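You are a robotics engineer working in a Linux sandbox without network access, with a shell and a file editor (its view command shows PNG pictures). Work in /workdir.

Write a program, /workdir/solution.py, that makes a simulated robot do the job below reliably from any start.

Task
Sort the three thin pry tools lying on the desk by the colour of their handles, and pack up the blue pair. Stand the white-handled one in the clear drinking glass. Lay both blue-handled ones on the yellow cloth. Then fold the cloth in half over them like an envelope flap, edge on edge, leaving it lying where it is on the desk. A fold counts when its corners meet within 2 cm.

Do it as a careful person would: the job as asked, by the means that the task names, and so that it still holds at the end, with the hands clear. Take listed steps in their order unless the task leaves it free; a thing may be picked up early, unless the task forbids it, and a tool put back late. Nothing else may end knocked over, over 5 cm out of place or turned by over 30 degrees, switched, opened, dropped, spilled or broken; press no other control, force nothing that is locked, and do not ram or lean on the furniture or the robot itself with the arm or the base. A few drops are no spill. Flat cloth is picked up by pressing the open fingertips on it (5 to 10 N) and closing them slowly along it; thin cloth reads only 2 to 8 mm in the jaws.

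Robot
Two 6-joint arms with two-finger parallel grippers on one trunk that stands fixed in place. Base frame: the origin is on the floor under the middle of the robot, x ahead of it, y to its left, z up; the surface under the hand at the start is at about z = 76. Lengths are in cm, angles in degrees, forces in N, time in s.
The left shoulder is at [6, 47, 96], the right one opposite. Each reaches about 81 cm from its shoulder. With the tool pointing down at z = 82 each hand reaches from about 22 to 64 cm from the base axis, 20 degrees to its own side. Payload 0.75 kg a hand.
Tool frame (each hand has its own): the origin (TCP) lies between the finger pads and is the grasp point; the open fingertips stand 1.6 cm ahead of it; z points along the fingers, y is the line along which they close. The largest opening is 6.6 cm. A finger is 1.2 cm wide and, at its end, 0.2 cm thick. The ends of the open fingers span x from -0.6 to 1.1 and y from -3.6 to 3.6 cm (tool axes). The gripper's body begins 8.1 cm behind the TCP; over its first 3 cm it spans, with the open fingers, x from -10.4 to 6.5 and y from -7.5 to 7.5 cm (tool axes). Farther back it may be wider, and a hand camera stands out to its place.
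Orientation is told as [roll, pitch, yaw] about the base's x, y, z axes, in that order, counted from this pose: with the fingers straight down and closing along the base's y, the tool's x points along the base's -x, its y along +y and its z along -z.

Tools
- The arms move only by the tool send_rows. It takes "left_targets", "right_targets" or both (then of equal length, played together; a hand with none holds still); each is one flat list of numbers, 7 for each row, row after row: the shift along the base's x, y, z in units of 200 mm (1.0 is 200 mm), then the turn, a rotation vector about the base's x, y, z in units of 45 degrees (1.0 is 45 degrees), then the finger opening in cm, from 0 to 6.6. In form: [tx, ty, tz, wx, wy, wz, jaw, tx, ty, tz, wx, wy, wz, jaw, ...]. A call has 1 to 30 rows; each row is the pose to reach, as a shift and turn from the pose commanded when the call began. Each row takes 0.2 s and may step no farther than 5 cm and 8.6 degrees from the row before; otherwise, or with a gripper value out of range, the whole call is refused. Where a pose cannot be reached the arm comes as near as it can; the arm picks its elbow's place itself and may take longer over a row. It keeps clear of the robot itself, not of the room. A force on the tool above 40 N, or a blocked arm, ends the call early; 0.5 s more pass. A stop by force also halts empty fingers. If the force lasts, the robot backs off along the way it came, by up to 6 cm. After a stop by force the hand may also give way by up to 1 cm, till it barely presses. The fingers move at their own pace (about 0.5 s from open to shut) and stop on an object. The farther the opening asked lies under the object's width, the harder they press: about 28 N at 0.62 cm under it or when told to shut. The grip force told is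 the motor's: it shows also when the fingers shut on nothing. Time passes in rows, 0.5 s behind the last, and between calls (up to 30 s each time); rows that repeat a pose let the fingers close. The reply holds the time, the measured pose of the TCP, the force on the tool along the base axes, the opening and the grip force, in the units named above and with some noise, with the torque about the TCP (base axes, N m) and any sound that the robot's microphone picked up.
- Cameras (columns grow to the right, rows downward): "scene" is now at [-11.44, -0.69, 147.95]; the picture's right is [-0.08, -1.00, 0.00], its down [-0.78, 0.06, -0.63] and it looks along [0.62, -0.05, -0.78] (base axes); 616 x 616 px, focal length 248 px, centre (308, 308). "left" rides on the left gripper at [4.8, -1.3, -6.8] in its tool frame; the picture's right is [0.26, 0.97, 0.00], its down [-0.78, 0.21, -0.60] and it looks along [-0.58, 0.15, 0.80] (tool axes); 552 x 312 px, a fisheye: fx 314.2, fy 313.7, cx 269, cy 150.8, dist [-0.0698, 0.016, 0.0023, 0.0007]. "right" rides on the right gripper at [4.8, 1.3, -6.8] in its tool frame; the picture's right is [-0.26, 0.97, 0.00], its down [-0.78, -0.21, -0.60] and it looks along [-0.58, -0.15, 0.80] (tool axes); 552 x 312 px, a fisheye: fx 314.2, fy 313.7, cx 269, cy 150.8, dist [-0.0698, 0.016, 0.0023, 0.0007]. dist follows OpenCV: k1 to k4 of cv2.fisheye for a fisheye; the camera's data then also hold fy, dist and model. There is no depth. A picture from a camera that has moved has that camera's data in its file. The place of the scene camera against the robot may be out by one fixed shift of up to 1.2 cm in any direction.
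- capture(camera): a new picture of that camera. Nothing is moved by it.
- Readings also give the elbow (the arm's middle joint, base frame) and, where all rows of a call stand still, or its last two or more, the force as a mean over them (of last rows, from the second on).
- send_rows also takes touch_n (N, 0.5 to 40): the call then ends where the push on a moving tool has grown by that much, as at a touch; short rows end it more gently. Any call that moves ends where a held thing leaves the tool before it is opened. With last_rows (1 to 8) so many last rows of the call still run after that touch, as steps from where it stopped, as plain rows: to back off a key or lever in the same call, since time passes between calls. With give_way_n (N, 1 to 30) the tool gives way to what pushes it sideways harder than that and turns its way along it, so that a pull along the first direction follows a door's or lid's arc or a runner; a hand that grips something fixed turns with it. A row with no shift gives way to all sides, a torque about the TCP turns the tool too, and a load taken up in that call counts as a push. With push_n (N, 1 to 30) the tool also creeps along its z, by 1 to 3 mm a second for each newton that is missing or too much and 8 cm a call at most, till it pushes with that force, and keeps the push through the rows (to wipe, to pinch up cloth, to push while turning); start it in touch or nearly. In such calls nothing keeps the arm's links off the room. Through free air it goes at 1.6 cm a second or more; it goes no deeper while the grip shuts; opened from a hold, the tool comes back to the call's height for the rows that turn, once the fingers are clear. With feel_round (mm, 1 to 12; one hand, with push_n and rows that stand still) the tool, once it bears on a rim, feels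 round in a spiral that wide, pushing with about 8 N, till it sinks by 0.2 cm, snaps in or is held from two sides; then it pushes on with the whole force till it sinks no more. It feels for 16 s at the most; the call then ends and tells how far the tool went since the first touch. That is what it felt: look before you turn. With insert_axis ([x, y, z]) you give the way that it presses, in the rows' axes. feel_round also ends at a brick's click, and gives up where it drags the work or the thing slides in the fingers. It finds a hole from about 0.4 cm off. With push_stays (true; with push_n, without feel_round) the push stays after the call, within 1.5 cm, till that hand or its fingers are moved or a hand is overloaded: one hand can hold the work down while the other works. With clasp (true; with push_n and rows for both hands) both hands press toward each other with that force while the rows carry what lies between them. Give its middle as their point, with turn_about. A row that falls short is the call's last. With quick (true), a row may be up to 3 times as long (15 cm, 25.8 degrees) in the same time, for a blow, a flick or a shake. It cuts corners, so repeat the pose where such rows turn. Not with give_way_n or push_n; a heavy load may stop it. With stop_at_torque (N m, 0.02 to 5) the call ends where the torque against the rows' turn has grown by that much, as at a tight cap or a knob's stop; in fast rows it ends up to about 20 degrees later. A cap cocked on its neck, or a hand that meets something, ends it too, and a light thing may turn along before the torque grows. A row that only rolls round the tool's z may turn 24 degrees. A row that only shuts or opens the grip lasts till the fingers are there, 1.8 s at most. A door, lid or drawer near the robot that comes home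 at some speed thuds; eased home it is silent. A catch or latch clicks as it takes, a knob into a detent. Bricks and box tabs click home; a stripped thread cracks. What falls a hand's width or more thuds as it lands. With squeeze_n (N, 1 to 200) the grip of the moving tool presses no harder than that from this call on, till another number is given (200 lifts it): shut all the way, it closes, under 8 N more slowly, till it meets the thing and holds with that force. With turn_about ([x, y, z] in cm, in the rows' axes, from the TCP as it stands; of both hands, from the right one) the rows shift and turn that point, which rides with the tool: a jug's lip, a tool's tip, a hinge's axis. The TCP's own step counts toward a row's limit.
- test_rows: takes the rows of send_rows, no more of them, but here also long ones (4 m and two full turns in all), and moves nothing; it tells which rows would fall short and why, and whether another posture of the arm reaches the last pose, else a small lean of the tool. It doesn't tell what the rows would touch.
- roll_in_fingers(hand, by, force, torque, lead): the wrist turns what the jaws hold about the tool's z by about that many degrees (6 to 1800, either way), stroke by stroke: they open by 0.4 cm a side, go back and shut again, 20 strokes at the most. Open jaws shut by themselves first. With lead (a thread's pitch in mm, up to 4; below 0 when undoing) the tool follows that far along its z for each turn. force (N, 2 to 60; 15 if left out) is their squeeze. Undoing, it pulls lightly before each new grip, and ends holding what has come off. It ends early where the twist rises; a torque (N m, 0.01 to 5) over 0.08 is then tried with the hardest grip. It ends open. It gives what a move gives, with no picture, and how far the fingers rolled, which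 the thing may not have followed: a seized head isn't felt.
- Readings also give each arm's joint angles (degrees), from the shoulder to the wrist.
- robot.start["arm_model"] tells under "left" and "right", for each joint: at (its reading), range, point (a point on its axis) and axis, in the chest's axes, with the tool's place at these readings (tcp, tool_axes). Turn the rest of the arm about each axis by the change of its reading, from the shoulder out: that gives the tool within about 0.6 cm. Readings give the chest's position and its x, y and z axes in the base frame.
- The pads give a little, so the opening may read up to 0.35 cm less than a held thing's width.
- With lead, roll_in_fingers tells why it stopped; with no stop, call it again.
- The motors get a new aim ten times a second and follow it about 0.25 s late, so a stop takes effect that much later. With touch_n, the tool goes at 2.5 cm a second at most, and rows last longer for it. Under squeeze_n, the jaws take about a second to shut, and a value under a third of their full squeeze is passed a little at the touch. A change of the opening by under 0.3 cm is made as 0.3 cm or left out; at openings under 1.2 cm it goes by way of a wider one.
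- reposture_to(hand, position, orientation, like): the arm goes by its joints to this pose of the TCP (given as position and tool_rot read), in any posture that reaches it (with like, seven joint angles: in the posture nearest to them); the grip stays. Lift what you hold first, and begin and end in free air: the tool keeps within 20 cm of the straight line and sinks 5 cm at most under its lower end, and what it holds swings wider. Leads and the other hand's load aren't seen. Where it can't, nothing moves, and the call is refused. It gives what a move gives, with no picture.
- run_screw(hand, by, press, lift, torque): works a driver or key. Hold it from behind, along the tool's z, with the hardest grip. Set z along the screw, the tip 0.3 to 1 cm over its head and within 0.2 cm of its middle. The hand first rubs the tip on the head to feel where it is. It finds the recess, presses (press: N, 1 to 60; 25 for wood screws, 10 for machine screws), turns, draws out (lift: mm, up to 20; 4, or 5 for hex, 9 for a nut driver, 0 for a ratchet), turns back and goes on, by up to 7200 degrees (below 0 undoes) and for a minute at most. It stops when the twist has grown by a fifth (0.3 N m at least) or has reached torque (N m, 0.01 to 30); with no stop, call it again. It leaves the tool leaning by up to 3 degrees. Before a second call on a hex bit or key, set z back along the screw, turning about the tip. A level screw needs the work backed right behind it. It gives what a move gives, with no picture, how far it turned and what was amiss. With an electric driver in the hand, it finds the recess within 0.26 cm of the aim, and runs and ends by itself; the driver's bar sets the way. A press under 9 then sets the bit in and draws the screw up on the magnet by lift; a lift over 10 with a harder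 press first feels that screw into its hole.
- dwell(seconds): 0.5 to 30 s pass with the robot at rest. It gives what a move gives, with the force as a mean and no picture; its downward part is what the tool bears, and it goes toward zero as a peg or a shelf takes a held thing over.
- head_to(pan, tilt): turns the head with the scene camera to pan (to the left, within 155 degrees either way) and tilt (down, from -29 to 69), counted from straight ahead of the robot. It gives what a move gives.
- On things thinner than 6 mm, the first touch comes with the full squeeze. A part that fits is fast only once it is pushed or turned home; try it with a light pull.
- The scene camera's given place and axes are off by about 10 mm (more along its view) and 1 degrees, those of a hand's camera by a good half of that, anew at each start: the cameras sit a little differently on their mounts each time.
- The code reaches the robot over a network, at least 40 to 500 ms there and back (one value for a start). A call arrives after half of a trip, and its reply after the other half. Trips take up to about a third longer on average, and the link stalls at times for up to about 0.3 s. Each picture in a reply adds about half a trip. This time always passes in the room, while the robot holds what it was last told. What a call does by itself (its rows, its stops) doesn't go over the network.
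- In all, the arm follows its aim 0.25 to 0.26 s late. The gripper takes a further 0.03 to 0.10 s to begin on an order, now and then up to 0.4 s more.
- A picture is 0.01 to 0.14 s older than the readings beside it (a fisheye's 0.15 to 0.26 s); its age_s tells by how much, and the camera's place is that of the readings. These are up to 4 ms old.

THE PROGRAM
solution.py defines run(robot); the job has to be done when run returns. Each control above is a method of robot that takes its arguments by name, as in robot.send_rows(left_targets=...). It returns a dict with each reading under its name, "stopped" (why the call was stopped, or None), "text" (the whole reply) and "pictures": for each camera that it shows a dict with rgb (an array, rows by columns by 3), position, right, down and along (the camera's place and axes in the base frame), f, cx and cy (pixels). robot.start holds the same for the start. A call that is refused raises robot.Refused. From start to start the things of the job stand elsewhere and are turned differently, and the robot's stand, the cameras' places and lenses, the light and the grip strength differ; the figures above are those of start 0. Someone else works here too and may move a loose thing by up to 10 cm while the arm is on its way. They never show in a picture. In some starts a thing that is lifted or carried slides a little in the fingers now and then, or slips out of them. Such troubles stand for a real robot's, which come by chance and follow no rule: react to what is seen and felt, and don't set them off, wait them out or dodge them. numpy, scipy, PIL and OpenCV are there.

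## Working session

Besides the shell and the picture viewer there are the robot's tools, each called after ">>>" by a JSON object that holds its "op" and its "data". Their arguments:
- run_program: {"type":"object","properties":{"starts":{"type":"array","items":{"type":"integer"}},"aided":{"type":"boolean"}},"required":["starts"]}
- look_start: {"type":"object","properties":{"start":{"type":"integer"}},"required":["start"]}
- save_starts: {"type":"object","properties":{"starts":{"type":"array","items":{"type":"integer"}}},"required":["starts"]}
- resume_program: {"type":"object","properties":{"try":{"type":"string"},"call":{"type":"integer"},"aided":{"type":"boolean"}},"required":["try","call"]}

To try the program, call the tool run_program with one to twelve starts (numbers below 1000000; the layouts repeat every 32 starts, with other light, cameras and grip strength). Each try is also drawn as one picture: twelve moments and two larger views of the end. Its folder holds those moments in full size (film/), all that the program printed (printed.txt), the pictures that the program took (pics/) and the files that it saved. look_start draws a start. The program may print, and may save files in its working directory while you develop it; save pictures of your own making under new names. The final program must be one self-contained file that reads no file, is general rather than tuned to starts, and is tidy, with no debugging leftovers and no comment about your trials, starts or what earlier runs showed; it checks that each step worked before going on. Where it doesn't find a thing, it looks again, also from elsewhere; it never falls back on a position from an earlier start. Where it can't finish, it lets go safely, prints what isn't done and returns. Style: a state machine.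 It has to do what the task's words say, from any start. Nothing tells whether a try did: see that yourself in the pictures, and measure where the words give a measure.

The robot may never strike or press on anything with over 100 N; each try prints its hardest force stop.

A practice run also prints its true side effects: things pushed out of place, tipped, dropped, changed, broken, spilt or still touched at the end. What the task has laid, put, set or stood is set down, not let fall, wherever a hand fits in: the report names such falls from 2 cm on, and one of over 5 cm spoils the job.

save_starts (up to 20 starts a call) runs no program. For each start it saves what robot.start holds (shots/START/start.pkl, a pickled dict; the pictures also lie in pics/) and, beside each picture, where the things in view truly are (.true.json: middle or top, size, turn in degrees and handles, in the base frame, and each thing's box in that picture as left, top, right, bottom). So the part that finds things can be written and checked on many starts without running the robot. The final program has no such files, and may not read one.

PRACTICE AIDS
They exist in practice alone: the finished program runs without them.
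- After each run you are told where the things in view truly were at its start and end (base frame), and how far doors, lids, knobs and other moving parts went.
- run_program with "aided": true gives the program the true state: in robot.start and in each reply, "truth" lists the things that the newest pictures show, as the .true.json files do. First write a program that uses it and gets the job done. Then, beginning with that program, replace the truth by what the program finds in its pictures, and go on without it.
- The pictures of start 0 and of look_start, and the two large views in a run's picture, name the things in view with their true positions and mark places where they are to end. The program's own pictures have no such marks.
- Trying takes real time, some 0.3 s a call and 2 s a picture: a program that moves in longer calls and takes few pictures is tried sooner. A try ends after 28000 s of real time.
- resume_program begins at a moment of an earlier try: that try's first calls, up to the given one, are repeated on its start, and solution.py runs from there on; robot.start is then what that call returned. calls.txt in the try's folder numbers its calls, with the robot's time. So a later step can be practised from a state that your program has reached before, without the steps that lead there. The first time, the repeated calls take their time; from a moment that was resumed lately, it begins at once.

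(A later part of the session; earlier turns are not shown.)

```bash
cd /workdir; cat dev/v0.py dev/v1.py
```

```text
# ---------------------------------------------------------------- pictures

class View:
    """A picture together with the camera that took it."""

    def __init__(self, picture, shift=0.0):
        self.rgb = np.asarray(picture["rgb"], np.float32)
        self.origin = np.array(picture["position"], float) + shift
        self.axes = np.array([picture[key] for key in ("right", "down", "along")], float)
        self.focal = np.array([picture["f"], picture.get("fy", picture["f"])])
        self.centre = np.array([picture["cx"], picture["cy"]])
        self.dist = picture.get("dist")

    def pixels(self, points):
        local = (np.asarray(points, float) - self.origin) @ self.axes.T
        if self.dist is None:
            scale = 1.0 / np.maximum(local[..., 2], 1e-3)
        else:
            radius = np.hypot(local[..., 0], local[..., 1]) + 1e-9
            angle = np.minimum(np.arctan2(radius, local[..., 2]), 1.5)
            scale = angle * np.polyval([*self.dist[::-1], 1.0], angle ** 2) / radius
        return local[..., :2] * scale[..., None] * self.focal + self.centre

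    def sample(self, points):
        """The colours at a grid of points in the room, and which of the points are in the picture."""
        pixels = self.pixels(points).astype(np.float32)
        inside = np.all((pixels >= 0) & (pixels <= np.array(self.rgb.shape[1::-1]) - 1), axis=-1)
        return cv2.remap(self.rgb, pixels, None, cv2.INTER_LINEAR, borderMode=cv2.BORDER_REPLICATE), inside


class Plan:
    """A level rectangle of the room as a view shows it, drawn to scale; its columns run along the yaw."""

    def __init__(self, view, centre, half, z, cell, yaw=0.0):
        self.cell = cell
        self.along, self.across = (np.arange(-round(h / cell), round(h / cell) + 1) * cell
                                   for h in np.broadcast_to(half, 2))
        self.xy = (np.asarray(centre[:2]) + self.along[None, :, None] * heading(yaw)
                   + self.across[:, None, None] * heading(yaw + 90.0))
        self.rgb, self.seen = view.sample(np.dstack([self.xy, np.full(self.xy.shape[:2], z)]))

    def cells(self, cm):
        return max(1, int(round(cm / self.cell)))

    def blur(self, image, cm):
        return cv2.GaussianBlur(image, (0, 0), cm / self.cell)


def yellow(rgb):
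    red, green, blue = np.moveaxis(rgb, -1, 0)
    return (red > 70) & (green < 1.1 * red) & (green > 0.58 * red) & (blue < 0.58 * green)


def blueness(rgb):
    red, green, blue = np.moveaxis(rgb, -1, 0)
    return np.minimum(blue - red, 3.0 * (blue - 0.85 * green)) / (blue + 25.0)


def dark(rgb):
    return rgb.max(axis=-1) < 75


def camera_shift(view, arm):
    """How far a hand's camera sits from its given place, in the tool frame, judged by the fingertips."""
    brightness = cv2.GaussianBlur(view.rgb[..., :2].max(axis=-1), (0, 0), 0.8)
    tips, found = [], []
    for side in (-1.0, 1.0):
        tip = arm.tcp + arm.axes @ [0.4, side * (arm.gap / 2 + 0.05), FINGERTIP[2]]
        expected = view.pixels(tip)
        outward = view.pixels(tip + arm.axes @ [0.3, -0.1 * side, 0.3]) - expected
        rows, columns = np.indices(brightness.shape)
        window = np.hypot(columns - expected[0], rows - expected[1]) < 80
        finger, ground = np.percentile(brightness[window], [4, 70])
        parts, _ = ndimage.label(ndimage.binary_opening(brightness < 0.6 * finger + 0.4 * ground))
        shape = np.isin(parts, [p for p in np.unique(parts[-1]) if p]) & window
        if ground < finger + 50 or not shape.any():
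            return None
        points = np.argwhere(shape)[:, ::-1]
        apex = points[np.argmax(points @ outward)]
        if not 0.03 < shape[np.hypot(columns - apex[0], rows - apex[1]) < 14].mean() < 0.36:
            return None
        tips.append(tip)
        found.append(apex + outward / length(outward))
    fit = optimize.least_squares(lambda s: (view.pixels(np.array(tips) - arm.axes @ s) - found).ravel(), np.zeros(3))
    return fit.x if np.abs(fit.fun).max() < 4.0 and length(fit.x) < 3.0 else None


# ---------------------------------------------------------------- finding things

TOOL_LENGTH, HANDLE_LENGTH, TOOL_RADIUS = 13.4, 7.4, 0.35
GLASS_RADIUS, GLASS_HEIGHT, GLASS_FLOOR = 3.85, 9.2, 1.2
CLOTH_THICKNESS = 0.35


class Tool:
    """A pry tool lying flat; its yaw points from the handle to the blade."""

    def __init__(self, colour, middle, yaw, score):
        self.colour, self.middle, self.yaw, self.score = colour, np.asarray(middle, float), yaw, score

    def point(self, from_butt):
        return self.middle + (from_butt - TOOL_LENGTH / 2) * heading(self.yaw)


def thin_lines(rgb, cell):
    """How clearly, from 0 to 1, each cell lies on a thin line that runs along the rows."""
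    def cells(cm):
        return int(round(cm / cell))

    def smooth(image, cm):
        return cv2.GaussianBlur(image, (1, 0), 0.01, sigmaY=cm / cell)

    light = cv2.blur(np.log(rgb[..., ::2] + 30.0), (cells(1.2) | 1, 1))
    ridge = cv2.dilate(np.abs(smooth(light, 0.07) - smooth(light, 0.35)), np.ones((cells(0.6) | 1, 1), np.uint8))
    beside = np.roll(ridge, cells(1.5), 0), np.roll(ridge, -cells(1.5), 0)
    level = smooth(light, 0.2)
    step = np.abs(np.roll(level, cells(1.0), 0) - np.roll(level, -cells(1.0), 0))
    clear = ridge - 1.5 * np.minimum(*beside) - 0.25 * step - 0.003
    return np.clip(np.maximum(clear[..., 0], clear[..., 1]) / 0.015, 0.0, 1.0)


def blue_tools(view, centre, half, desk, cell):
    plan = Plan(view, centre, half, desk + TOOL_RADIUS, cell)
    blue = plan.blur(blueness(plan.rgb), 0.06) * plan.seen
    parts, count = ndimage.label(blue > 0.2, np.ones((3, 3)))
    tools = []
    for label, box in enumerate(ndimage.find_objects(parts), 1):
        inside = parts[box] == label
        if inside.sum() * cell ** 2 < 1.0:
            continue
        points = plan.xy[box][inside & (blue[box] > 0.45 * blue[box][inside].max())]
        middle = points.mean(axis=0)
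        spread, axes = np.linalg.eigh(np.cov(points.T))
        width, extent = np.sqrt(12.0 * np.abs(spread))
        if not (4.5 < extent < 9.5 and width < 1.5):
            continue
        strip = Plan(view, middle, (11.0, 2.5), desk + TOOL_RADIUS, 0.1, bearing(axes[:, 1]))
        line = (thin_lines(strip.rgb, strip.cell) * strip.seen)[np.abs(strip.across) < 0.25].max(axis=0)
        blade = {sign: line[np.abs(sign * strip.along - extent / 2 - 3.0) < 2.3].mean() for sign in (-1, 1)}
        sign = max(blade, key=blade.get)
        joint = middle + sign * axes[:, 1] * extent / 2
        tools.append(Tool("blue", joint - sign * axes[:, 1] * (HANDLE_LENGTH - TOOL_LENGTH / 2),
                          bearing(sign * axes[:, 1]), blade[sign] - blade[-sign]))
    return tools


def white_tool_along(view, middle, yaw, desk):
    """Fits a white-handled tool to a line seen near the given one."""
    best = None
    for turn in np.arange(-3.0, 3.1, 1.0):
        strip = Plan(view, middle, (12.0, 2.5), desk + TOOL_RADIUS, 0.05, yaw + turn)
        known = strip.seen & ~dark(strip.blur(strip.rgb, 0.3))
        light = np.log(strip.rgb[..., 2] + 30.0)
        body = np.abs(strip.along) < TOOL_LENGTH / 2
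        bands = light - cv2.blur(light, (1, strip.cells(1.0) | 1))
        sharp = np.abs(cv2.blur(bands * known, (strip.cells(5.0) | 1, 1))) ** 2
        sharp = ndimage.gaussian_filter1d(sharp[:, body].mean(axis=1), 0.2 / strip.cell)
        row = np.argmax(sharp * (np.abs(strip.across) < 0.8))
        if best is None or sharp[row] > best[0]:
            best = sharp[row], strip, known, light, row, yaw + turn
    _, strip, known, light, row, yaw = best
    off = np.abs(strip.across - strip.across[row])
    known = known[off < 0.6].all(axis=0)
    line = thin_lines(strip.rgb, strip.cell)[off < 0.15].max(axis=0)
    bar = light[off < 0.2].mean(axis=0) - light[(off > 0.38) & (off < 0.65)].mean(axis=0)
    bar = np.clip(bar / 0.06, -1.0, 1.0)
    fits = []
    for sign in (-1.0, 1.0):
        for offset in np.arange(-3.0, 3.01, 0.1):
            s = sign * (strip.along - offset) + TOOL_LENGTH / 2
            handle, blade = known & (s > 0) & (s < HANDLE_LENGTH), known & (s > HANDLE_LENGTH) & (s < TOOL_LENGTH)
            beyond = known & (np.abs(s - TOOL_LENGTH / 2 - np.sign(s) * (TOOL_LENGTH / 2 + 1.5)) < 1.2)
            if min(handle.sum(), blade.sum()) * strip.cell > 3.0:
                score = (0.3 * line[handle].mean() + 0.4 * line[blade].mean()
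                         + 0.2 * (bar[handle].mean() - bar[blade].mean()) - line[beyond].sum() * strip.cell / 6.0)
                fits.append((score, sign, offset, strip.rgb[off < 0.2][:, handle].reshape(-1, 3)))
    if not fits:
        return None
    score, sign, offset, colours = max(fits, key=lambda fit: fit[0])
    colour = np.percentile(colours, 30, axis=0)
    if colour.min() < max(0.72 * colour.max(), 0.65 * np.percentile(strip.rgb[strip.seen].max(axis=1), 75)):
        return None
    middle = middle + offset * heading(yaw) + strip.across[row] * heading(yaw + 90.0)
    return Tool("white", middle, wrap(yaw + 90.0 - 90.0 * sign), score)


def white_tools(view, centre, half, desk):
    plan = Plan(view, centre, half, desk + TOOL_RADIUS, 0.1)
    size = len(plan.along)
    usable = plan.seen & ~dark(plan.blur(plan.rgb, 0.3)) & (plan.blur(blueness(plan.rgb), 0.4) < 0.1)
    layers = np.dstack([plan.rgb, usable]).astype(np.float32)
    lines = []
    for yaw in np.arange(0.0, 180.0, 4.0):
        turn = cv2.getRotationMatrix2D((size // 2, size // 2), yaw, 1.0)
        turned = cv2.warpAffine(layers, turn, (size, size), borderMode=cv2.BORDER_CONSTANT)
        line = thin_lines(turned[..., :3], plan.cell) * cv2.erode(turned[..., 3], np.ones((9, 1), np.uint8))
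        score = (2.0 * cv2.blur(line, (plan.cells(TOOL_LENGTH), 5))
                 - 1.3 * cv2.blur(line, (plan.cells(1.3 * TOOL_LENGTH), 5)))
        for _ in range(2):
            _, peak, _, (column, row) = cv2.minMaxLoc(score)
            middle = centre + plan.along[column] * heading(yaw) + plan.across[row] * heading(yaw + 90.0)
            lines.append((peak, middle, yaw))
            cv2.circle(score, (column, row), plan.cells(3.0), 0.0, -1)
    distinct = []
    for peak, middle, yaw in sorted(lines, key=lambda found: -found[0]):
        if peak > 0.35 and len(distinct) < 6 and all(length(middle - other) > 2.0 for other, _ in distinct):
            distinct.append((middle, yaw))
    tools = [white_tool_along(view, middle, yaw, desk) for middle, yaw in distinct]
    return sorted((tool for tool in tools if tool), key=lambda tool: -tool.score)


def find_glass(view, centre, half, desk):
    """The middle of the ring that looks most like the glass's rim, and how much of the ring shows."""
    plan = Plan(view, centre, half + GLASS_RADIUS + 0.5, desk + GLASS_HEIGHT, 0.1)
    light = np.log(plan.rgb[..., 1] + 30.0)
    known = (plan.seen & ~ndimage.binary_dilation(dark(plan.blur(plan.rgb, 0.35)), iterations=4)).astype(np.float32)
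    light = plan.blur(light, 0.09)
    xx, yy, xy = (cv2.Sobel(light, cv2.CV_32F, *order, ksize=3) / 4.0 for order in ((2, 0), (0, 2), (1, 1)))
    margin = plan.cells(GLASS_RADIUS + 0.5)
    angles = np.arange(0.0, 360.0, 5.0)
    ridges = []
    for c, s in map(heading, angles[:len(angles) // 2]):
        across = c * c * xx + 2 * c * s * xy + s * s * yy
        along = s * s * xx - 2 * c * s * xy + c * c * yy
        ridges.append(np.clip((across - 2.0 * np.abs(along)) / 0.012, 0.0, 1.0) * known)
    best = (None, 0.0)
    for radius in GLASS_RADIUS + np.arange(-0.3, 0.31, 0.075):
        votes = weight = 0.0
        for index, angle in enumerate(angles):
            dx, dy = np.round(radius / plan.cell * heading(angle)).astype(int)
            part = np.s_[margin + dy:len(light) - margin + dy, margin + dx:len(light) - margin + dx]
            votes = votes + ridges[index % len(ridges)][part]
            weight = weight + known[part]
        share = votes / np.maximum(weight, 0.7 * len(angles))
        row, column = np.unravel_index(np.argmax(share), share.shape)
        if share[row, column] > best[1]:
            best = (plan.xy[margin + row, margin + column], float(share[row, column]))
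    return best
```

```bash
cd /workdir; cat dev/g1.py; echo ------; cat dev/g2.py; echo -----; cat dev/h.py dev/t5.py dev/caps.py dev/quiet.py dev/mk.sh dev/lg.sh
```

```text
import pickle, os
np.set_printoptions(precision=2, suppress=True, linewidth=200)
class G(Rig):
    n=0; prev=None
    def read(s,r):
        s.last=r; Rig.read(s,r)
    def cap(s,c,tag):
        r=s.robot.capture(camera=c); s.truth=r['truth']
        pickle.dump({**s.last,**r},open(f'cap_{s.n:02d}_{tag}_{c}.pkl','wb')); s.n+=1
        if c=='scene':
            now={(t['name'],tuple(t['centre'])) for t in s.truth if t['name'] in('pry tool','rinsing glass')}
            if s.prev is not None and now!=s.prev: print('   changed',tag,sorted(now-s.prev))
            s.prev=now
        return s.truth
    def show(s,a,tag): print(f"{tag:8s} t={s.last['time_s']:.0f} {a.side[0]} at={a.at[:6]} lag={(a.at-a.aim)[:3]} F={a.force} gap={a.gap} J={s.last[a.side+'_joint angles']}")
    def get(s,name,tag):
        return [t for t in s.cap('scene',tag) if t['name']==name]
def arc(arm,q1,H,bow=0,n=40):
    q0=arm.at.copy(); P=[]; d=(q1-q0)[XY]; side=np.array([d[1],-d[0]])/length(d)
    for k in range(1,n+1):
        u=k/n; v=1-abs(2*u-1)**1.5; q=q0+(q1-q0)*u; q[Z]+=H*v; q[XY]+=side*bow*v; P.append(q)
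    return P
def pinch(g,a,xy,yaw,lean,jaw=3.5):
    q=pose(xy,76.3,yaw,lean,jaw)
    g.travel(a,changed(q,z=85,jaw=OPEN),93); g.cap(a.side,'cornerhigh')
    g.move(a,changed(a.aim,z=78.3,jaw=jaw),step=1.5); g.cap(a.side,'cornerlow')
    g.settle(a,q[XYZ]+[0,0,1.0],0.5); g.press(a,7,76.3); g.show(a,'pressed'); g.cap(a.side,'pressed')
    g.grip(a,list(np.arange(jaw-0.4,1.19,-0.4))+[0,0,0,0]); g.show(a,'shut'); g.cap(a.side,'shut')
def pick(g,a,t,f,along,tag):
    c=np.array(t['centre'][:2]); d=t['yaw']+90; p=c+heading(d)*along
    g.travel(a,pose(p,88,d),90); g.cap(a.side,tag+'high')
    t=min(g.get('pry tool',tag),key=lambda u:length(np.array(u['centre'][:2])-c)); c=np.array(t['centre'][:2]); d=t['yaw']+90; p=c+heading(d)*along
    g.move(a,a.unwound(pose(p,80,d,jaw=3.5)),step=2); g.cap(a.side,tag+'low')
    t=min(g.get('pry tool',tag),key=lambda u:length(np.array(u['centre'][:2])-c)); c=np.array(t['centre'][:2]); p=c+heading(d)*along
    g.settle(a,np.r_[p,77.0]); z=g.press(a,3,76); g.show(a,'touch')
    g.grip(a,[2.5,1.5,0,0,0,0]); g.show(a,'shut'); g.shift(a,(0,0,5),1.5); g.show(a,'lifted'); g.cap(a.side,tag+'held')
    return z
def run(robot):
    g=G(robot); g.last=robot.start; L,R=g.arms
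    T=robot.start['truth']; cl=next(t for t in T if 'cloth' in t['name']); c=np.array(cl['own_corners'])[:,:2]
    f=bearing(c[2]+c[3]-c[0]-c[1]); ex,ey=heading(f),heading(f+90); turned=abs(f)>20; a=R if turned else L
    g.play({L:g.route(L,pose((25,40),103,0),100),R:g.route(R,pose((25,-38),103,0),100)})
    aim=np.r_[c[0]+12*ex,76]-robot.start['pictures']['scene']['position']
    g.read(robot.head_to(pan=bearing(aim),tilt=np.degrees(np.arctan2(-aim[2],length(aim[XY])))))
    tools=sorted(g.get('pry tool','parked'),key=lambda t:-ey@t['centre'][:2]); mid=np.array(tools[1]['centre'][:2])
    g.travel(a,pose(mid-6*ex,99,f),99); g.cap(a.side,'survey')
    g.travel(a,pose(mid+6*ex,97,f),97); g.cap(a.side,'survey')
    z=pick(g,a,tools[0],f,-4.0,'white')
    gl=np.array(g.get('rinsing glass','glass')[0]['centre'][:2]); az=bearing(gl-a.shoulder[XY])
    g.travel(a,pose(gl-3*heading(az),100,az,8*heading(az),0),95); g.cap(a.side,'glassheld')
    gl=np.array(g.get('rinsing glass','glass')[0]['centre'][:2])
    tip=np.array([-10.75,0,-0.35])
    for phi in f+np.array([90,75,60,45,30,15]):
        q=pose((0,0),0,phi+180,68*heading(phi),0); q[XYZ]=np.r_[gl-1.1*heading(phi),77.6]-axes_of(q)@tip; q=a.unwound(q)
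        up=changed(q,z=q[Z]+11); path=g.route(a,up,up[Z])
        if a.stretch(q)<56 and g.can_follow(a,path+glide(up,q)): break
    print('phi',phi-f,a.stretch(q)); g.play({a:path}); g.show(a,'over'); g.cap(a.side,'over'); g.cap('scene','over')
    g.shift(a,np.r_[(q-a.at)[XY],-4],1.5); g.settle(a,q[XYZ]+[0,0,3]); g.settle(a,q[XYZ],0.6); g.show(a,'in'); g.cap(a.side,'in'); print([t for t in g.get('pry tool','in') if t['tilt']<80])
    g.grip(a,[1.3,1.6,2,2.5,3.5,3.5]); g.cap(a.side,'letgo')
    g.shift(a,-axes_of(a.aim)[:,2]*4+[0,0,2],1.5); g.move(a,changed(a.aim,z=99,jaw=OPEN))
    g.travel(a,pose(gl-8*heading(az),97,az),97); g.cap(a.side,'stood'); print([t for t in g.get('pry tool','stood') if t['tilt']<80])
    for i,t in enumerate(tools[1:]):
        z=pick(g,a,t,f,-2.5,'blue')
        c=np.array(g.get('microfibre cloth','blue')[0]['own_corners'])[:,:2]
        for s in np.arange(13.5,5,-0.5):
            q=pose(c[0]+(9.5-3*i)*ex-s*ey,z+0.4,f-90,jaw=0)
            if a.stretch(q)<57: break
        g.travel(a,changed(q,z=79),80.5); g.settle(a,q[XYZ]+[0,0,1]); g.press(a,3,76.4); g.show(a,'laid')
        g.grip(a,[1.3,1.6,2,2]); g.shift(a,(0,0,5),1.5); g.move(a,changed(a.aim,z=90,jaw=OPEN)); g.cap(a.side,'laid')
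    def cloth(tag):
        c=np.array(g.get('microfibre cloth',tag)[0]['own_corners']); E=np.array([ex,ey])
        print('CLOTH',tag,c.tolist(),'ERR',E@(c[3]-c[0])[:2],E@(c[2]-c[1])[:2],round(length(c[3]-c[0]),1),round(length(c[2]-c[1]),1)); return c[:,:2]
    def land(ends,idx,offs,H,bow=0):
        P={h:arc(h,q,H,bow) for h,q in ends.items()}
        g.play({h:p[:20] for h,p in P.items()}); cloth('peak')
        g.play({h:p[20:36] for h,p in P.items()}); c=cloth('near')
        for h in ends: g.cap(h.side,'near')
        for it in range(2):
            g.play({h:glide(h.aim,changed(q,xy=c[idx[h]]+offs[h]+(h.aim-h.at)[XY]),0.7) for h,q in ends.items()}); c=cloth('there')
            for h in ends: g.cap(h.side,'there'); g.show(h,'there')
        g.play({h:list(np.linspace(h.aim,changed(h.aim,jaw=3),6)[1:]) for h in ends})
        g.play({h:glide(h.aim,changed(h.aim,xy=h.aim[XY]-2*ex,z=h.aim[Z]+8),1.5) for h in ends})
        g.play({h:glide(h.aim,changed(h.aim,z=88,jaw=OPEN),1.5) for h in ends})
        for h in ends: g.cap(h.side,'released')
    c=cloth('before'); jaw=3.5
    if not turned:
        gam=60; u=heading(gam); o=0.3+u*jaw/2; inner=0.3+u*jaw; y0=gam-90
        pinch(g,R,c[2]-o*[1,-1],-y0,5*heading(-y0))
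        t=next(t for t in range(40) if L.stretch(pose(c[3]-o,76.3,y0,t*heading(y0)))<57.8)
        pinch(g,L,c[3]-o,y0,t*heading(y0)); c=cloth('pinched')
        offs={R:np.array([3.0,3.0]),L:np.array([3.5,-3.0])}
        land({R:pose(c[1]+offs[R],78.3,-y0+85,(10,0),0),L:pose(c[0]+offs[L],78.3,y0-85,(10,0),0)},{R:1,L:0},offs,13)
        g.play({L:g.route(L,pose((25,40),103,0),100),R:g.route(R,pose((25,-38),103,0),100)})
    else:
        u=heading(45); o=0.3+u*jaw/2; y0=f-135
        pinch(g,R,c[2]-o[0]*ex+o[1]*ey,y0,(0,0)); c=cloth('pinched'); off=2.8*ex+1.0*ey
        land({R:pose(c[1]+off,78,R.aim[YAW]+120,(0,0),0)},{R:1},{R:off},12)
        g.travel(R,pose(c[2]-5*ex,100,f),100); c=cloth('first'); d=bearing(c[3]-c[2])-45
        pinch(g,R,c[3]-(0.42+jaw/2)*heading(d),d+90,(0,0)); c=cloth('pinched'); off=2.8*ex-1.5*ey
        land({R:pose(c[0]+off,78.5,f+15,10*ex,0)},{R:0},{R:off},10,-1)
        g.travel(R,pose(c[2]+20*ex,103,f),100)
    cloth('end'); print([(t['centre'],t['yaw'],t['tilt']) for t in g.truth if t['name']=='pry tool'])
------

import pickle, os
np.set_printoptions(precision=2, suppress=True, linewidth=200)
class G(Rig):
    n=0; prev=None
    def read(s,r):
        s.last=r; Rig.read(s,r)
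        now=[(t['name'],np.array(t['centre']),t.get('yaw')) for t in r.get('truth',[]) if t['name'] in('pry tool','rinsing glass')]
        if not hasattr(s,'known'): s.known=[np.array(t['centre']) for t in s.robot.start['truth'] if t['name'] in('pry tool','rinsing glass')]
        for n,c,y in now:
            if min(length(c-k) for k in s.known)>1.5 and min(length(c-a.tcp) for a in s.arms)>8:
                print('MOVED',r['time_s'],n,c,y,[a.tcp for a in s.arms])
            s.known.append(c)
    def cap(s,c,tag):
        r=s.robot.capture(camera=c); s.truth=r['truth']
        pickle.dump({**s.last,**r},open(f'cap_{s.n:02d}_{tag}_{c}.pkl','wb')); s.n+=1
        if c=='scene':
            now={(t['name'],tuple(t['centre'])) for t in s.truth if t['name'] in('pry tool','rinsing glass')}
            if s.prev is not None and now!=s.prev: pass
            s.prev=now
        return s.truth
    def show(s,a,tag): print(f"{tag:8s} t={s.last['time_s']:.0f} {a.side[0]} at={a.at[:6]} lag={(a.at-a.aim)[:3]} F={a.force} gap={a.gap} J={s.last[a.side+'_joint angles']}")
    def get(s,name,tag):
        return [t for t in s.cap('scene',tag) if t['name']==name]
def arc(arm,q1,H,bow=0,n=40):
    q0=arm.at.copy(); P=[]; d=(q1-q0)[XY]; side=np.array([d[1],-d[0]])/length(d)
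    for k in range(1,n+1):
        u=k/n; v=1-abs(2*u-1)**1.5; q=q0+(q1-q0)*u; q[Z]+=H*v; q[XY]+=side*bow*v; P.append(q)
    return P
def pinch(g,a,xy,yaw,lean,jaw=3.5):
    q=pose(xy,76.3,yaw,lean,jaw)
    g.travel(a,changed(q,z=85,jaw=OPEN),93); g.cap(a.side,'cornerhigh')
    g.move(a,changed(a.aim,z=78.3,jaw=jaw),step=1.5); g.cap(a.side,'cornerlow')
    g.settle(a,q[XYZ]+[0,0,1.0],0.5); g.press(a,7,76.3); g.show(a,'pressed'); g.cap(a.side,'pressed')
    g.grip(a,list(np.arange(jaw-0.4,1.19,-0.4))+[0,0,0,0]); g.show(a,'shut'); g.cap(a.side,'shut')

def touch(g,a,surface):
    L=[]
    g.settle(a,np.r_[a.at[XY],surface+1.3]); g.shift(a,(0,0,-0.3),rest=2); f0,l0=a.force[2],a.at[Z]-a.aim[Z]
    for i in range(16):
        g.shift(a,(0,0,-0.25),rest=2); lag=a.at[Z]-a.aim[Z]; L.append((round(float(a.at[Z]),2),round(float(lag),2),round(float(a.force[2]),1)))
        if lag-l0<0.08 or a.at[Z]>surface+1.0: f0,l0=min(a.force[2],f0+1),lag
        elif a.force[2]-f0>2: break
    print('  steps',L); z=a.at[Z]; L=[]
    for i in range(3):
        g.move(a,changed(a.aim,z=z+0.3*i),rest=2); L.append((round(float(a.at[Z]),2),round(float(a.at[Z]-a.aim[Z]),2),round(float(a.force[2]),1)))
        if a.at[Z]>z+0.04: break
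    print('  ease',L); return z
def pick(g,a,t,f,along,tag):
    def again(t): return min(g.get('pry tool',tag),key=lambda u:length(np.array(u['centre'][:2])-t['centre'][:2]))
    g.travel(a,a.viewpoint(np.array(t['centre']),20,t['yaw']+90,30),90); g.cap(a.side,tag+'high')
    t=again(t); c=np.array(t['centre'][:2]); d=t['yaw']+90; p=c+heading(d)*along
    g.move(a,a.unwound(pose(p,80,d,jaw=4)),step=2); g.cap(a.side,tag+'low')
    t=again(t); c=np.array(t['centre'][:2]); p=c+heading(d)*along
    g.settle(a,np.r_[p,78.0]); z=touch(g,a,76); g.show(a,'touch')
    g.grip(a,[3,2,1.2,0,0,0,0]); g.show(a,'shut'); g.shift(a,(0,0,5),1.5); g.cap(a.side,tag+'held')
    return z
def run(robot):
    g=G(robot); g.last=robot.start; L,R=g.arms
    T=robot.start['truth']; cl=next(t for t in T if 'cloth' in t['name']); c=np.array(cl['own_corners'])[:,:2]
    f=bearing(c[2]+c[3]-c[0]-c[1]); ex,ey=heading(f),heading(f+90); turned=abs(f)>20; a=R if turned else L
    g.play({h:g.route(h,pose(h.shoulder[XY]+30*heading(-30*np.sign(h.shoulder[1])),103,0),100) for h in g.arms})
    aim=np.r_[c[0]+12*ex,76]-robot.start['pictures']['scene']['position']
    g.read(robot.head_to(pan=bearing(aim),tilt=np.degrees(np.arctan2(-aim[2],length(aim[XY])))))
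    tools=sorted(g.get('pry tool','parked'),key=lambda t:-ey@t['centre'][:2]); mid=np.array(tools[1]['centre'])
    g.travel(a,a.viewpoint(mid,32,f,25),99); g.cap(a.side,'survey')
    gl=np.array(g.get('rinsing glass','glass')[0]['centre'][:2]); az=bearing(gl-a.shoulder[XY])
    g.travel(a,a.viewpoint(np.r_[gl,85.2],24,az,26),97); g.cap(a.side,'glass')
    z=pick(g,a,tools[0],f,-4.0,'white')
    gl=np.array(g.get('rinsing glass','glass')[0]['centre'][:2])
    g.travel(a,a.viewpoint(np.r_[gl,85.2],28,az,17,0),95); g.cap(a.side,'glassheld')
    gl=np.array(g.get('rinsing glass','glass')[0]['centre'][:2])
    tip=np.array([-10.75,0,-0.35])
    for phi in f+np.array([90,75,60,45,30,15]):
        q=pose((0,0),0,phi+180,68*heading(phi),0); q[XYZ]=np.r_[gl-1.1*heading(phi),77.6]-axes_of(q)@tip; q=a.unwound(q)
        up=changed(q,z=q[Z]+11); path=g.route(a,up,up[Z])
        if a.stretch(q)<56 and g.can_follow(a,path+glide(up,q)): break
    g.play({a:path}); g.cap(a.side,'over'); g.cap('scene','over')
    g.shift(a,np.r_[(q-a.at)[XY],-4],1.5); g.settle(a,q[XYZ]+[0,0,3]); g.settle(a,q[XYZ],0.6); g.cap(a.side,'in'); print('phi',phi-f,'in',[(t['centre']-np.r_[gl,0],t['tilt'],t['foot_top_z']) for t in g.get('pry tool','in') if t['tilt']<80])
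    g.grip(a,[1.3,1.6,2,2.5,3.5,3.5]); g.cap(a.side,'letgo')
    g.shift(a,-axes_of(a.aim)[:,2]*4+[0,0,2],1.5); g.move(a,changed(a.aim,z=99,jaw=OPEN))
    g.travel(a,a.viewpoint(np.r_[gl,85.2],24,az,26),97); g.cap(a.side,'stood')
    for i,t in enumerate(tools[1:]):
        z=pick(g,a,t,f,-2.5,'blue')
        c=np.array(g.get('microfibre cloth','blue')[0]['own_corners'])[:,:2]
        for s in np.arange(13.5,5,-0.5):
            q=pose(c[0]+(9.5-3*i)*ex-s*ey,z+0.4,f-90,jaw=0)
            if a.stretch(q)<57: break
        g.travel(a,changed(q,z=79),80.5); g.settle(a,q[XYZ]+[0,0,1.8]); touch(g,a,76.4)
        g.grip(a,[1.3,1.6,2,2]); g.shift(a,(0,0,5),1.5); g.travel(a,a.viewpoint(np.r_[q[XY]-2.5*ey,76.5],26,f-90,30),85); g.cap(a.side,'laid')
    g.play({h:g.route(h,pose(h.shoulder[XY]+30*heading(-30*np.sign(h.shoulder[1])),103,0),100) for h in g.arms}); g.cap('scene','end')
-----
"harness: loads m.py + v*.py and captures"
import pickle,glob,os,sys,json,time
exec(''.join(open(f'/workdir/dev/{n}.py').read() for n in ('m','v0','v1') if os.path.exists(f'/workdir/dev/{n}.py')))
np.set_printoptions(precision=2, suppress=True, linewidth=200)
class FA:
    def __init__(s,d,side):
        s.side=side; s.aim=pose((0,0),0,0); Arm.read(s,d)
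def load(f,cam=None):
    d=pickle.load(open(f,'rb')); cam=cam or next(iter(d['pictures'])); return d,d['pictures'][cam],(FA(d,cam) if cam!='scene' else None)
def name(f): return f.split('/')[-2].replace('_start',':')+':'+os.path.basename(f)[4:-4]
_cal={}
def cal(run,side):
    if (run,side) not in _cal:
        S=[]
        for f in sorted(glob.glob(f'{run}/cap_*_{side}.pkl')):
            d,p,a=load(f)
            if a.gap>6:
                s=camera_shift(View(p),a)
                if s is not None: S.append(s)
        _cal[run,side]=np.median(S,0) if S else np.zeros(3)
    return _cal[run,side]
def view(f):
    d,p,a=load(f)
    return d,(View(p,a.axes@cal(os.path.dirname(f),a.side)) if a else View(p)),a
def u8(im): return np.ascontiguousarray(np.clip(im,0,255).astype(np.uint8)[...,::-1]) if im.ndim==3 else cv2.cvtColor(np.clip(im,0,255).astype(np.uint8),cv2.COLOR_GRAY2BGR)
def mont(ims,cols,labels=None):
    H=max(i.shape[0] for i in ims); W=max(i.shape[1] for i in ims); out=np.zeros((H*(-(-len(ims)//cols)),W*cols,3),np.uint8)
    for k,i in enumerate(ims):
        y,x=k//cols*H,k%cols*W; out[y:y+i.shape[0],x:x+i.shape[1]]=i
        if labels: cv2.putText(out,labels[k],(x+2,y+11),0,0.38,(0,0,255),1)
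    cv2.imwrite('/workdir/dev/a.png',out)
exec(open('/workdir/dev/h.py').read())
for f in sorted(sum((glob.glob('runs/02[12]_*/cap_*%s*'%k) for k in sys.argv[1].split(',')),[])):
    d,v,a=view(f); st=int(f.split('start')[1].split('/')[0]); yaw=-45 if st==11 else 0
    if a is None: continue
    T=[t for t in d['truth'] if t['name']=='pry tool']; T.sort(key=lambda t:-heading(yaw+90)@t['centre'][:2])
    t0=time.time(); c=a.at[XY]+5*heading(a.at[YAW]); half=24 if 'survey' in f else 14
    W=white_tools(v,c,half,76); B=blue_tools(v,c,half,76,0.1)
    def fm(t):
        n=min(T,key=lambda u:length(u['centre'][:2]-t.middle)); return f"{t.score:.2f}#{T.index(n)}{(t.middle-n['centre'][:2]).round(1)}{wrap(t.yaw-yaw):.0f}"
    print(name(f),'W',*map(fm,W),'| B',*map(fm,B),f'{time.time()-t0:.1f}s')
"montage of pickled captures: caps.py COLS SCALE files (scene pictures are cropped round the cloth)"
import sys,cv2,pickle,numpy as np,os
sys.path.insert(0,'/workdir/dev'); from cam import *
cols=int(sys.argv[1]); sc=float(sys.argv[2]); ims=[]; W,H=int(552*sc),int(312*sc)
for f in sys.argv[3:]:
    d=pickle.load(open(f,'rb')); cam,p=next(iter(d['pictures'].items())); im=np.ascontiguousarray(p['rgb'][...,::-1]); st=int(f.split('start')[1].split('/')[0])%32
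    if cam=='scene':
        c=proj(p,[[42,-55,78]] if st in(11,18) else [[35,-2,78]])[0]; s=p['f']/248*(75 if st in(11,18) else 90)
        M=np.array([[W/(2*s),0,W/2-c[0]*W/(2*s)],[0,W/(2*s),H/2-c[1]*W/(2*s)]]); im=cv2.warpAffine(im,M,(W,H),flags=cv2.INTER_CUBIC)
    else: im=cv2.resize(im,(W,H),interpolation=cv2.INTER_AREA)
    cv2.putText(im,f.split('start')[1].split('/')[0]+':'+os.path.basename(f)[4:-4],(3,14),0,0.5,(0,0,255),1); ims.append(im)
while len(ims)%cols: ims.append(np.zeros_like(ims[0]))
cv2.imwrite('/workdir/dev/a.png',np.vstack([np.hstack(ims[i:i+cols]) for i in range(0,len(ims),cols)]))

_run=run
def run(robot):
    import sys
    with open('log.txt','w') as f:
        o=sys.stdout; sys.stdout=f
        try: _run(robot)
        finally: sys.stdout=o
#!/bin/bash
cd /workdir; rm -rf dev/tick; mkdir -m 777 dev/tick; cat dev/lib1.py dev/$1.py dev/quiet.py > solution.py
#!/bin/bash
for d in /workdir/runs/$1_*; do echo "== $(basename $d)"; grep -v -e 'press f' -e pressed -e 'CLOTH  ' $d/log.txt | sed -e 's/top .*//' -e 's/ lag=.*gap/ gap/' | cut -c1-330; done
```

View /workdir/start0/pics/000_scene.png

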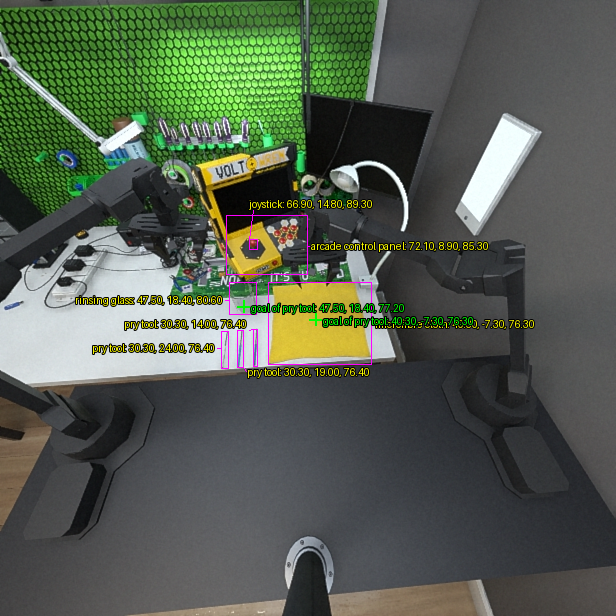

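```bash
cd /workdir; cat dev/lib1.py dev/e12.py; dev/lg.sh 017; ls runs
```

```text
import time, pickle, json
import numpy as np, cv2
from scipy.spatial.transform import Rotation as Rot
np.set_printoptions(precision=2, suppress=True, linewidth=200)
R0=np.diag([-1.,1,-1])
def rpy(r,p,y): return Rot.from_euler('xyz',[r,p,y],degrees=True).as_matrix()@R0
def rv(v): return Rot.from_rotvec(np.radians(v)).as_matrix()
def lg(R): return np.degrees(Rot.from_matrix(R).as_rotvec())
class B:
    def __init__(s,robot):
        s.r=robot; s.last=dict(robot.start); s.n=0
        s.jaw={h:min(6.6,s.last[h+'_finger_gap']) for h in ('left','right')}
        s.cp={h:s.pos(h) for h in s.jaw}; s.cR={h:s.rot(h) for h in s.jaw}
    def pos(s,h): return np.array(s.last[h+'_position'],float)
    def rot(s,h): return rpy(*s.last[h+'_tool_rot'])
    def show(s,h,tag=''):
        l=s.last
        for k in ([h] if h in s.jaw else s.jaw):
            print(f"{tag:8s} t={l['time_s']:.1f} {k[0]} p={l[k+'_position']} lag={s.pos(k)-s.cp[k]} r={l[k+'_tool_rot']} F={l.get(k+'_mean force',l[k+'_ft_force'])} gap={l[k+'_finger_gap']} ff={l[k+'_finger_force']} {l['stopped'] or ''}")
    def play(s,paths,**kw):
        N=max(len(p) for p in paths.values())
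        for i in range(0,N,30):
            a={}
            for h,P in paths.items():
                P=(P+[P[-1]]*(N-len(P)))[i:i+30]
                a[h+'_targets']=[float(x) for p,R,j in P for x in np.r_[(p-s.cp[h])/20,lg(R@s.cR[h].T)/45,j]]
                s.cp[h],s.cR[h],s.jaw[h]=P[-1]
            s.last=dict(s.r.send_rows(**a,**kw))
            tx=s.last['text']
            if any(np.linalg.norm(s.pos(h)-s.cp[h])>3 for h in paths): print('TEXT',[(s.pos(h),s.cp[h]) for h in paths],[l for l in tx.split('\n') if not l.startswith(('left','right','chest','head'))])
            if s.last['stopped']:
                print('STOP',s.last['stopped'])
                for h in paths: s.cp[h],s.cR[h]=s.pos(h),s.rot(h)
                break
    def line(s,h,p,R=None,jaw=None,speed=3.,turn=7.,n=None,frm=None):
        p0,Ra,j0=frm or (s.cp[h],s.cR[h],s.jaw[h])
        p=p0 if p is None else np.array(p,float); R=Ra if R is None else R; jaw=j0 if jaw is None else jaw
        w=lg(R@Ra.T)
        n=n or max(1,int(np.ceil(np.linalg.norm(p-p0)/speed)),int(np.ceil(np.linalg.norm(w)/turn)))
        return [(p0+(p-p0)*k/n,rv(w*k/n)@Ra,j0+(jaw-j0)*k/n) for k in range(1,n+1)]
    def go(s,h,p,R=None,jaw=None,hold=0,kw={},**k):
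        P=s.line(h,p,R,jaw,**k); s.play({h:P+[P[-1]]*hold},**kw)
    def by(s,h,d,**k): s.go(h,s.cp[h]+d,**k)
    def cap(s,c,tag=''):
        r=s.r.capture(camera=c); s.truth=r.get('truth')
        pickle.dump({**s.last,**r},open(f'cap_{s.n:02d}_{tag}_{c}.pkl','wb')); s.n+=1
        return r
    def cloth(s,tag=''):
        s.cap('scene',tag)
        for t in s.truth:
            if 'cloth' in t['name']: print('CLOTH',tag,t['own_corners'],'top',t['top_z'],'open',t['lies_open'],{k:v for k,v in t.items() if k not in('own_corners','top_z','lies_open','name','corners')}); return t
import os
def ticket():
    for i in range(100):
        try: os.mkdir(f'/workdir/dev/tick/{i}'); return i
        except FileExistsError: pass
def unit(v): v=np.array(v,float); return v/np.linalg.norm(v)
def lean(az,tilt,spin=0):
    "fingers point toward azimuth az, tilted from vertical; camera on the trailing side"
    return rv([0,0,az])@rpy(0,-tilt,0)@rv([0,0,spin])
def press(b,h,force=7,step=0.3,maxn=14):
    b.by(h,[0,0,-step],hold=2); f0=b.last[h+'_mean force'][2]; lag0=b.pos(h)[2]-b.cp[h][2]
    for i in range(maxn):
        b.by(h,[0,0,-step],hold=2); f=b.last[h+'_mean force'][2]; lag=b.pos(h)[2]-b.cp[h][2]
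        if f-f0>force-1.5: break
        if lag-lag0<0.08: f0=min(f,f0+0.5); lag0=lag
    b.show(h,'pressed'); print('   press f',round(f-f0,1),'lag',round(lag-lag0,2),'steps',i)
def tipdrop(R):
    "height of the TCP over the lowest fingertip point"
    return max(-(R@np.array([x,0,1.6]))[2] for x in (-0.1,0.4))
def pinch(b,h,xy,R,jaw=2.5,force=7,z=76.25):
    tip=R@np.array([0,0,1.6]); p=np.array([xy[0]-tip[0],xy[1]-tip[1],z+tipdrop(R)])
    b.go(h,p+[0,0,7],R,jaw=jaw); b.go(h,p+[0,0,2],speed=1.5)
    e=p-b.pos(h); b.go(h,b.cp[h]+[e[0],e[1],e[2]+0.9],speed=0.5)
    press(b,h,force); b.cap(h,'pressed')
    P=[(b.cp[h],b.cR[h],j) for j in list(np.arange(jaw-0.4,1.19,-0.4))+[0,0,0,0]]; b.play({h:P}); b.show(h,'shut'); b.cap(h,'shut')
def carry(b,h,xy,R,height,zend,over=0,speed=1.0):
    tip=R@np.array([0,0,1.6]); p1=np.array([xy[0]-tip[0],xy[1]-tip[1],zend+tipdrop(R)])
    p0=b.pos(h); Ra=b.cR[h]; w=lg(R@Ra.T); P=[]
    n=int(np.linalg.norm(p1-p0)*1.5/speed)
    for k in range(1,n+1):
        s=k/n; u=0.5*s+0.25*(1-np.cos(np.pi*s))
        P.append((p0+(p1-p0)*u+[0,0,height*np.sin(np.pi*s)**0.8+0.01 if k<n else 0],rv(w*u)@Ra,0))
    for i in range(3):
        b.play({h:P[i*n//3:(i+1)*n//3]}); b.show(h,'carry'); b.cloth('carry')
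    e=p1-b.pos(h); b.go(h,b.cp[h]+e,speed=0.5); b.show(h,'there'); b.cap(h,'there')
def err(t):
    c=np.array(t['own_corners']); print('ERR left',(c[3]-c[0])[:2],'right',(c[2]-c[1])[:2], np.linalg.norm(c[3]-c[0]).round(1),np.linalg.norm(c[2]-c[1]).round(1))

def pose(yaw,az=0,t=0): return rv([0,0,az])@rv([0,-t,0])@rv([0,0,yaw-az])@R0
T=np.array([0,0,1.6])
def arc(b,h,xy,R,height,zend,bow=0,peak=0.5,early=1,n=36):
    p1=np.r_[xy,zend]; p0=b.pos(h)+b.rot(h)@T; Ra=b.cR[h]; w=lg(R@Ra.T); P=[]
    side=unit([-(p1-p0)[1],(p1-p0)[0],0])*-1
    for k in range(1,n+1):
        s=k/n; v=1-abs((s-peak)/(peak if s<peak else 1-peak))**1.6; Rk=rv(w*min(1,s/early))@Ra
        P.append((p0+(p1-p0)*s+[0,0,height*v]+side*bow*v-Rk@T,Rk,0))
    return P
def carry(b,paths):
    for i in range(2):
        b.play({h:P[i*len(P)//2:(i+1)*len(P)//2] for h,P in paths.items()}); b.cap('scene')
        if b.last['stopped']: return
    b.play({h:b.line(h,b.cp[h]+np.clip(P[-1][0]-b.pos(h),-2,2)*[1,1,0],speed=0.5) for h,P in paths.items()})
    for h in paths: b.show(h,'there')
    b.cloth('there')
def letgo(b,hs,jaw=4.5):
    b.play({h:b.line(h,None,jaw=jaw,n=5) for h in hs}); b.play({h:b.line(h,b.cp[h]+[-2,0,8],speed=1.5) for h in hs})
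PAR=[dict(g=45,yaw=90,jaw=3.5,t=10,H=13,z=77.5),
     dict(g=60,yaw=120,jaw=3.5,t=10,H=13,z=77.5),
     dict(g=75,yaw=120,jaw=3.5,t=10,H=13,z=77.5),
     dict(g=60,yaw=80,jaw=3.5,t=10,H=13,z=78.5)]
def arc2(b,h,p1,y0,t0,y1,t1,height,n=40):
    p0=b.pos(h)+b.rot(h)@T; P=[]
    l0=t0*np.array([np.cos(np.radians(y0)),np.sin(np.radians(y0))]); l1=np.array([t1,0])
    for k in range(1,n+1):
        s=k/n; v=1-abs(2*s-1)**1.5; l=l0+(l1-l0)*s
        Rk=pose(y0+(y1-y0)*s,np.degrees(np.arctan2(l[1],l[0])),np.linalg.norm(l))
        P.append((p0+(p1-p0)*s+[0,0,height*v]-Rk@T,Rk,0))
    return P
def run(robot):
    k=ticket(); q=PAR[k]; print(k,q)
    b=B(robot); g=q['g']; jaw=q['jaw']
    b.go('left',[25,40,105],rpy(0,0,0))
    c=np.array(b.cloth()['own_corners'])[:,:2]
    u=np.array([np.cos(np.radians(g)),np.sin(np.radians(g))]); o=0.3+u*jaw/2; inner=0.3+u*jaw
    pl=c[3]-o; y0=g-90; d=np.array([np.cos(np.radians(y0)),np.sin(np.radians(y0))])
    t=next(t for t in range(40) if np.linalg.norm(pl-21.6*np.sin(np.radians(t))*d-[6,47])<57.8); print('lean',t)
    pinch(b,'right',c[2]-o*[1,-1],pose(-y0,-y0,5),jaw)
    b.go('left',[48,10,100],pose(y0,y0,t))
    pinch(b,'left',pl,pose(y0,y0,t),jaw)
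    c=np.array(b.cloth('pinched')['own_corners'])[:,:2]
    carry(b,{'right':arc2(b,'right',np.r_[c[1]+inner,q['z']],-y0,5,-y0+q['yaw'],q['t'],q['H']),
             'left':arc2(b,'left',np.r_[c[0]+inner*[1,-1],q['z']],y0,t,y0-q['yaw'],q['t'],q['H'])})
    letgo(b,['left','right'],3); b.go('left',[25,40,105],rpy(0,0,0))
    b.go('right',[25,-35,100],rpy(0,0,0)); t=b.cloth('second'); err(t)
== 017_start1
3 {'g': 60, 'yaw': 80, 'jaw': 3.5, 't': 10, 'H': 13, 'z': 78.5}
lean 15
shut     t=22.4 r p=[54.71, -21.6, 78.1] gap=0.5 ff=5.7 
shut     t=44.9 l p=[54.33, 6.53, 78.32] gap=0.32 ff=9.1 
CLOTH pinched [[25.4, 9.2, 76.3], [24.7, -23.2, 76.4], [55.4, -22.1, 76.4], [56.0, 6.7, 76.5]] 
there    t=56.9 r p=[26.5, -19.93, 81.3] gap=0.42 ff=3.6 
there    t=56.9 l p=[27.04, 6.05, 80.57] gap=0.28 ff=7.6 
CLOTH there [[24.1, 9.1, 76.3], [25.2, -23.3, 76.4], [27.1, -18.5, 79.1], [26.5, 5.1, 78.7]] 
CLOTH second [[24.1, 9.1, 76.3], [25.2, -23.3, 76.4], [23.7, -22.7, 77.3], [23.9, 9.0, 76.9]] 
ERR left [-0.2 -0.1] right [-1.5  0.6] 0.6 1.8
== 017_start33
2 {'g': 75, 'yaw': 120, 'jaw': 3.5, 't': 10, 'H': 13, 'z': 77.5}
lean 18
shut     t=16.1 r p=[55.19, -21.61, 78.09] gap=0.4 ff=19.7 
shut     t=36.0 l p=[54.76, 6.25, 78.28] gap=0.45 ff=4.5 
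CLOTH pinched [[25.0, 9.1, 76.3], [24.4, -23.3, 76.4], [55.9, -22.2, 76.4], [56.4, 6.4, 76.5]] 
there    t=46.3 r p=[25.25, -19.73, 80.03] gap=0.38 ff=20.0 
there    t=46.3 l p=[25.89, 5.49, 79.64] gap=0.35 ff=2.5 
CLOTH there [[24.5, 8.9, 76.3], [23.8, -23.2, 76.5], [25.5, -18.3, 78.0], [26.6, 4.7, 77.7]] 
CLOTH second [[24.7, 9.1, 76.3], [23.8, -23.2, 76.5], [23.9, -23.3, 80.5], [28.4, 6.3, 79.4]] 
ERR left [ 3.7 -2.8] right [ 0.1 -0.1] 5.6 4.0
== 017_start65
1 {'g': 60, 'yaw': 120, 'jaw': 3.5, 't': 10, 'H': 13, 'z': 77.5}
lean 15
shut     t=17.4 r p=[54.73, -21.73, 78.13] gap=0.32 ff=32.7 
shut     t=35.6 l p=[54.36, 6.48, 78.33] gap=0.25 ff=33.2 
CLOTH pinched [[25.5, 9.2, 76.3], [24.6, -23.2, 76.4], [55.3, -22.1, 76.3], [55.9, 6.2, 77.4]] 
there    t=47.5 r p=[26.42, -19.87, 80.25] gap=0.25 ff=33.6 
there    t=47.5 l p=[27.27, 6.01, 79.64] gap=0.23 ff=32.8 
CLOTH there [[23.2, 9.1, 76.3], [25.2, -23.3, 76.4], [26.1, -18.3, 78.0], [26.8, 5.0, 77.8]] 
CLOTH second [[23.3, 9.1, 76.3], [25.2, -23.3, 76.4], [23.7, -22.7, 77.4], [22.8, 8.8, 76.7]] 
ERR left [-0.5 -0.3] right [-1.5  0.6] 0.7 1.9
== 017_start97
0 {'g': 45, 'yaw': 90, 'jaw': 3.5, 't': 10, 'H': 13, 'z': 77.5}
lean 14
STOP stopped in row 5 (right hand): the held thing left the tool; the commanded pose is now the measured one
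shut     t=18.0 r p=[54.14, -21.85, 78.02] gap=1.48 ff=0.2 stopped in row 5 (right hand): the held thing left the tool; the commanded pose is now the measured one
shut     t=36.8 l p=[54.18, 6.92, 78.37] gap=0.32 ff=28.2 
CLOTH pinched [[24.9, 9.5, 76.3], [24.4, -22.8, 76.4], [55.2, -22.5, 76.4], [55.2, 7.6, 76.4]] 
there    t=49.1 r p=[26.76, -20.22, 80.0] gap=0.28 ff=26.8 
there    t=49.1 l p=[27.41, 6.71, 79.67] gap=0.28 ff=28.1 
CLOTH there [[23.5, 9.4, 76.3], [24.6, -22.9, 76.4], [28.1, -19.9, 78.2], [29.0, 6.1, 77.8]] 
CLOTH second [[23.4, 9.3, 76.3], [24.6, -22.9, 76.5], [24.2, -22.1, 77.8], [24.4, 9.4, 77.7]] 
ERR left [1.  0.1] right [-0.4  0.8] 1.7 1.6
003_start11
004_start0
005_start0
006_start0
007_start0
007_start32
007_start64
008_start0
008_start32
008_start64
009_start0
009_start32
009_start64
010_start0
010_start32
010_start64
010_start96
011_start0
011_start3
012_start0
012_start32
012_start64
012_start96
013_start0
013_start128
013_start160
013_start32
013_start64
013_start96
014_start0
014_start32
014_start64
014_start96
015_start0
015_start32
015_start64
015_start96
016_start0
016_start128
016_start32
016_start64
016_start96
017_start1
017_start33
017_start65
017_start97
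018_start107
018_start11
018_start43
018_start75
019_start33
020_start0
021_start18
021_start21
021_start6
022_start11
022_start13
022_start15
022_start18
022_start19
022_start2
022_start25
022_start28
022_start4
022_start7
```

```bash
cd /workdir; python3 -c "import mujoco" 2>&1 | tail -1; ls runs/021_start6 | tr '\n' ' '; python3 dev/caps.py 4 0.7 runs/021_start6/cap_*{cornerhigh,cornerlow,pressed,shut}*.pkl runs/021_start21/cap_*{cornerhigh,cornerlow,pressed,shut}*.pkl
```

```text
calls.txt cap_00_parked_scene.pkl cap_01_survey_left.pkl cap_02_survey_left.pkl cap_03_whitehigh_left.pkl cap_04_white_scene.pkl cap_05_whitelow_left.pkl cap_06_white_scene.pkl cap_07_whiteheld_left.pkl cap_08_glass_scene.pkl cap_09_glassheld_left.pkl cap_10_glass_scene.pkl cap_11_over_left.pkl cap_12_over_scene.pkl cap_13_in_left.pkl cap_14_in_scene.pkl cap_15_letgo_left.pkl cap_16_stood_left.pkl cap_17_stood_scene.pkl cap_18_bluehigh_left.pkl cap_19_blue_scene.pkl cap_20_bluelow_left.pkl cap_21_blue_scene.pkl cap_22_blueheld_left.pkl cap_23_blue_scene.pkl cap_24_laid_left.pkl cap_25_bluehigh_left.pkl cap_26_blue_scene.pkl cap_27_bluelow_left.pkl cap_28_blue_scene.pkl cap_29_blueheld_left.pkl cap_30_blue_scene.pkl cap_31_laid_left.pkl cap_32_before_scene.pkl cap_33_cornerhigh_right.pkl cap_34_cornerlow_right.pkl cap_35_pressed_right.pkl cap_36_shut_right.pkl cap_37_cornerhigh_left.pkl cap_38_cornerlow_left.pkl cap_39_pressed_left.pkl cap_40_shut_left.pkl cap_41_pinched_scene.pkl cap_42_peak_scene.pkl cap_43_near_scene.pkl cap_44_near_right.pkl cap_45_near_left.pkl cap_46_there_scene.pkl cap_47_there_right.pkl cap_48_there_left.pkl cap_49_there_scene.pkl cap_50_there_right.pkl cap_51_there_left.pkl cap_52_released_right.pkl cap_53_released_left.pkl cap_54_end_scene.pkl film film.png log.txt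 pics printed.txt solution.py 
```

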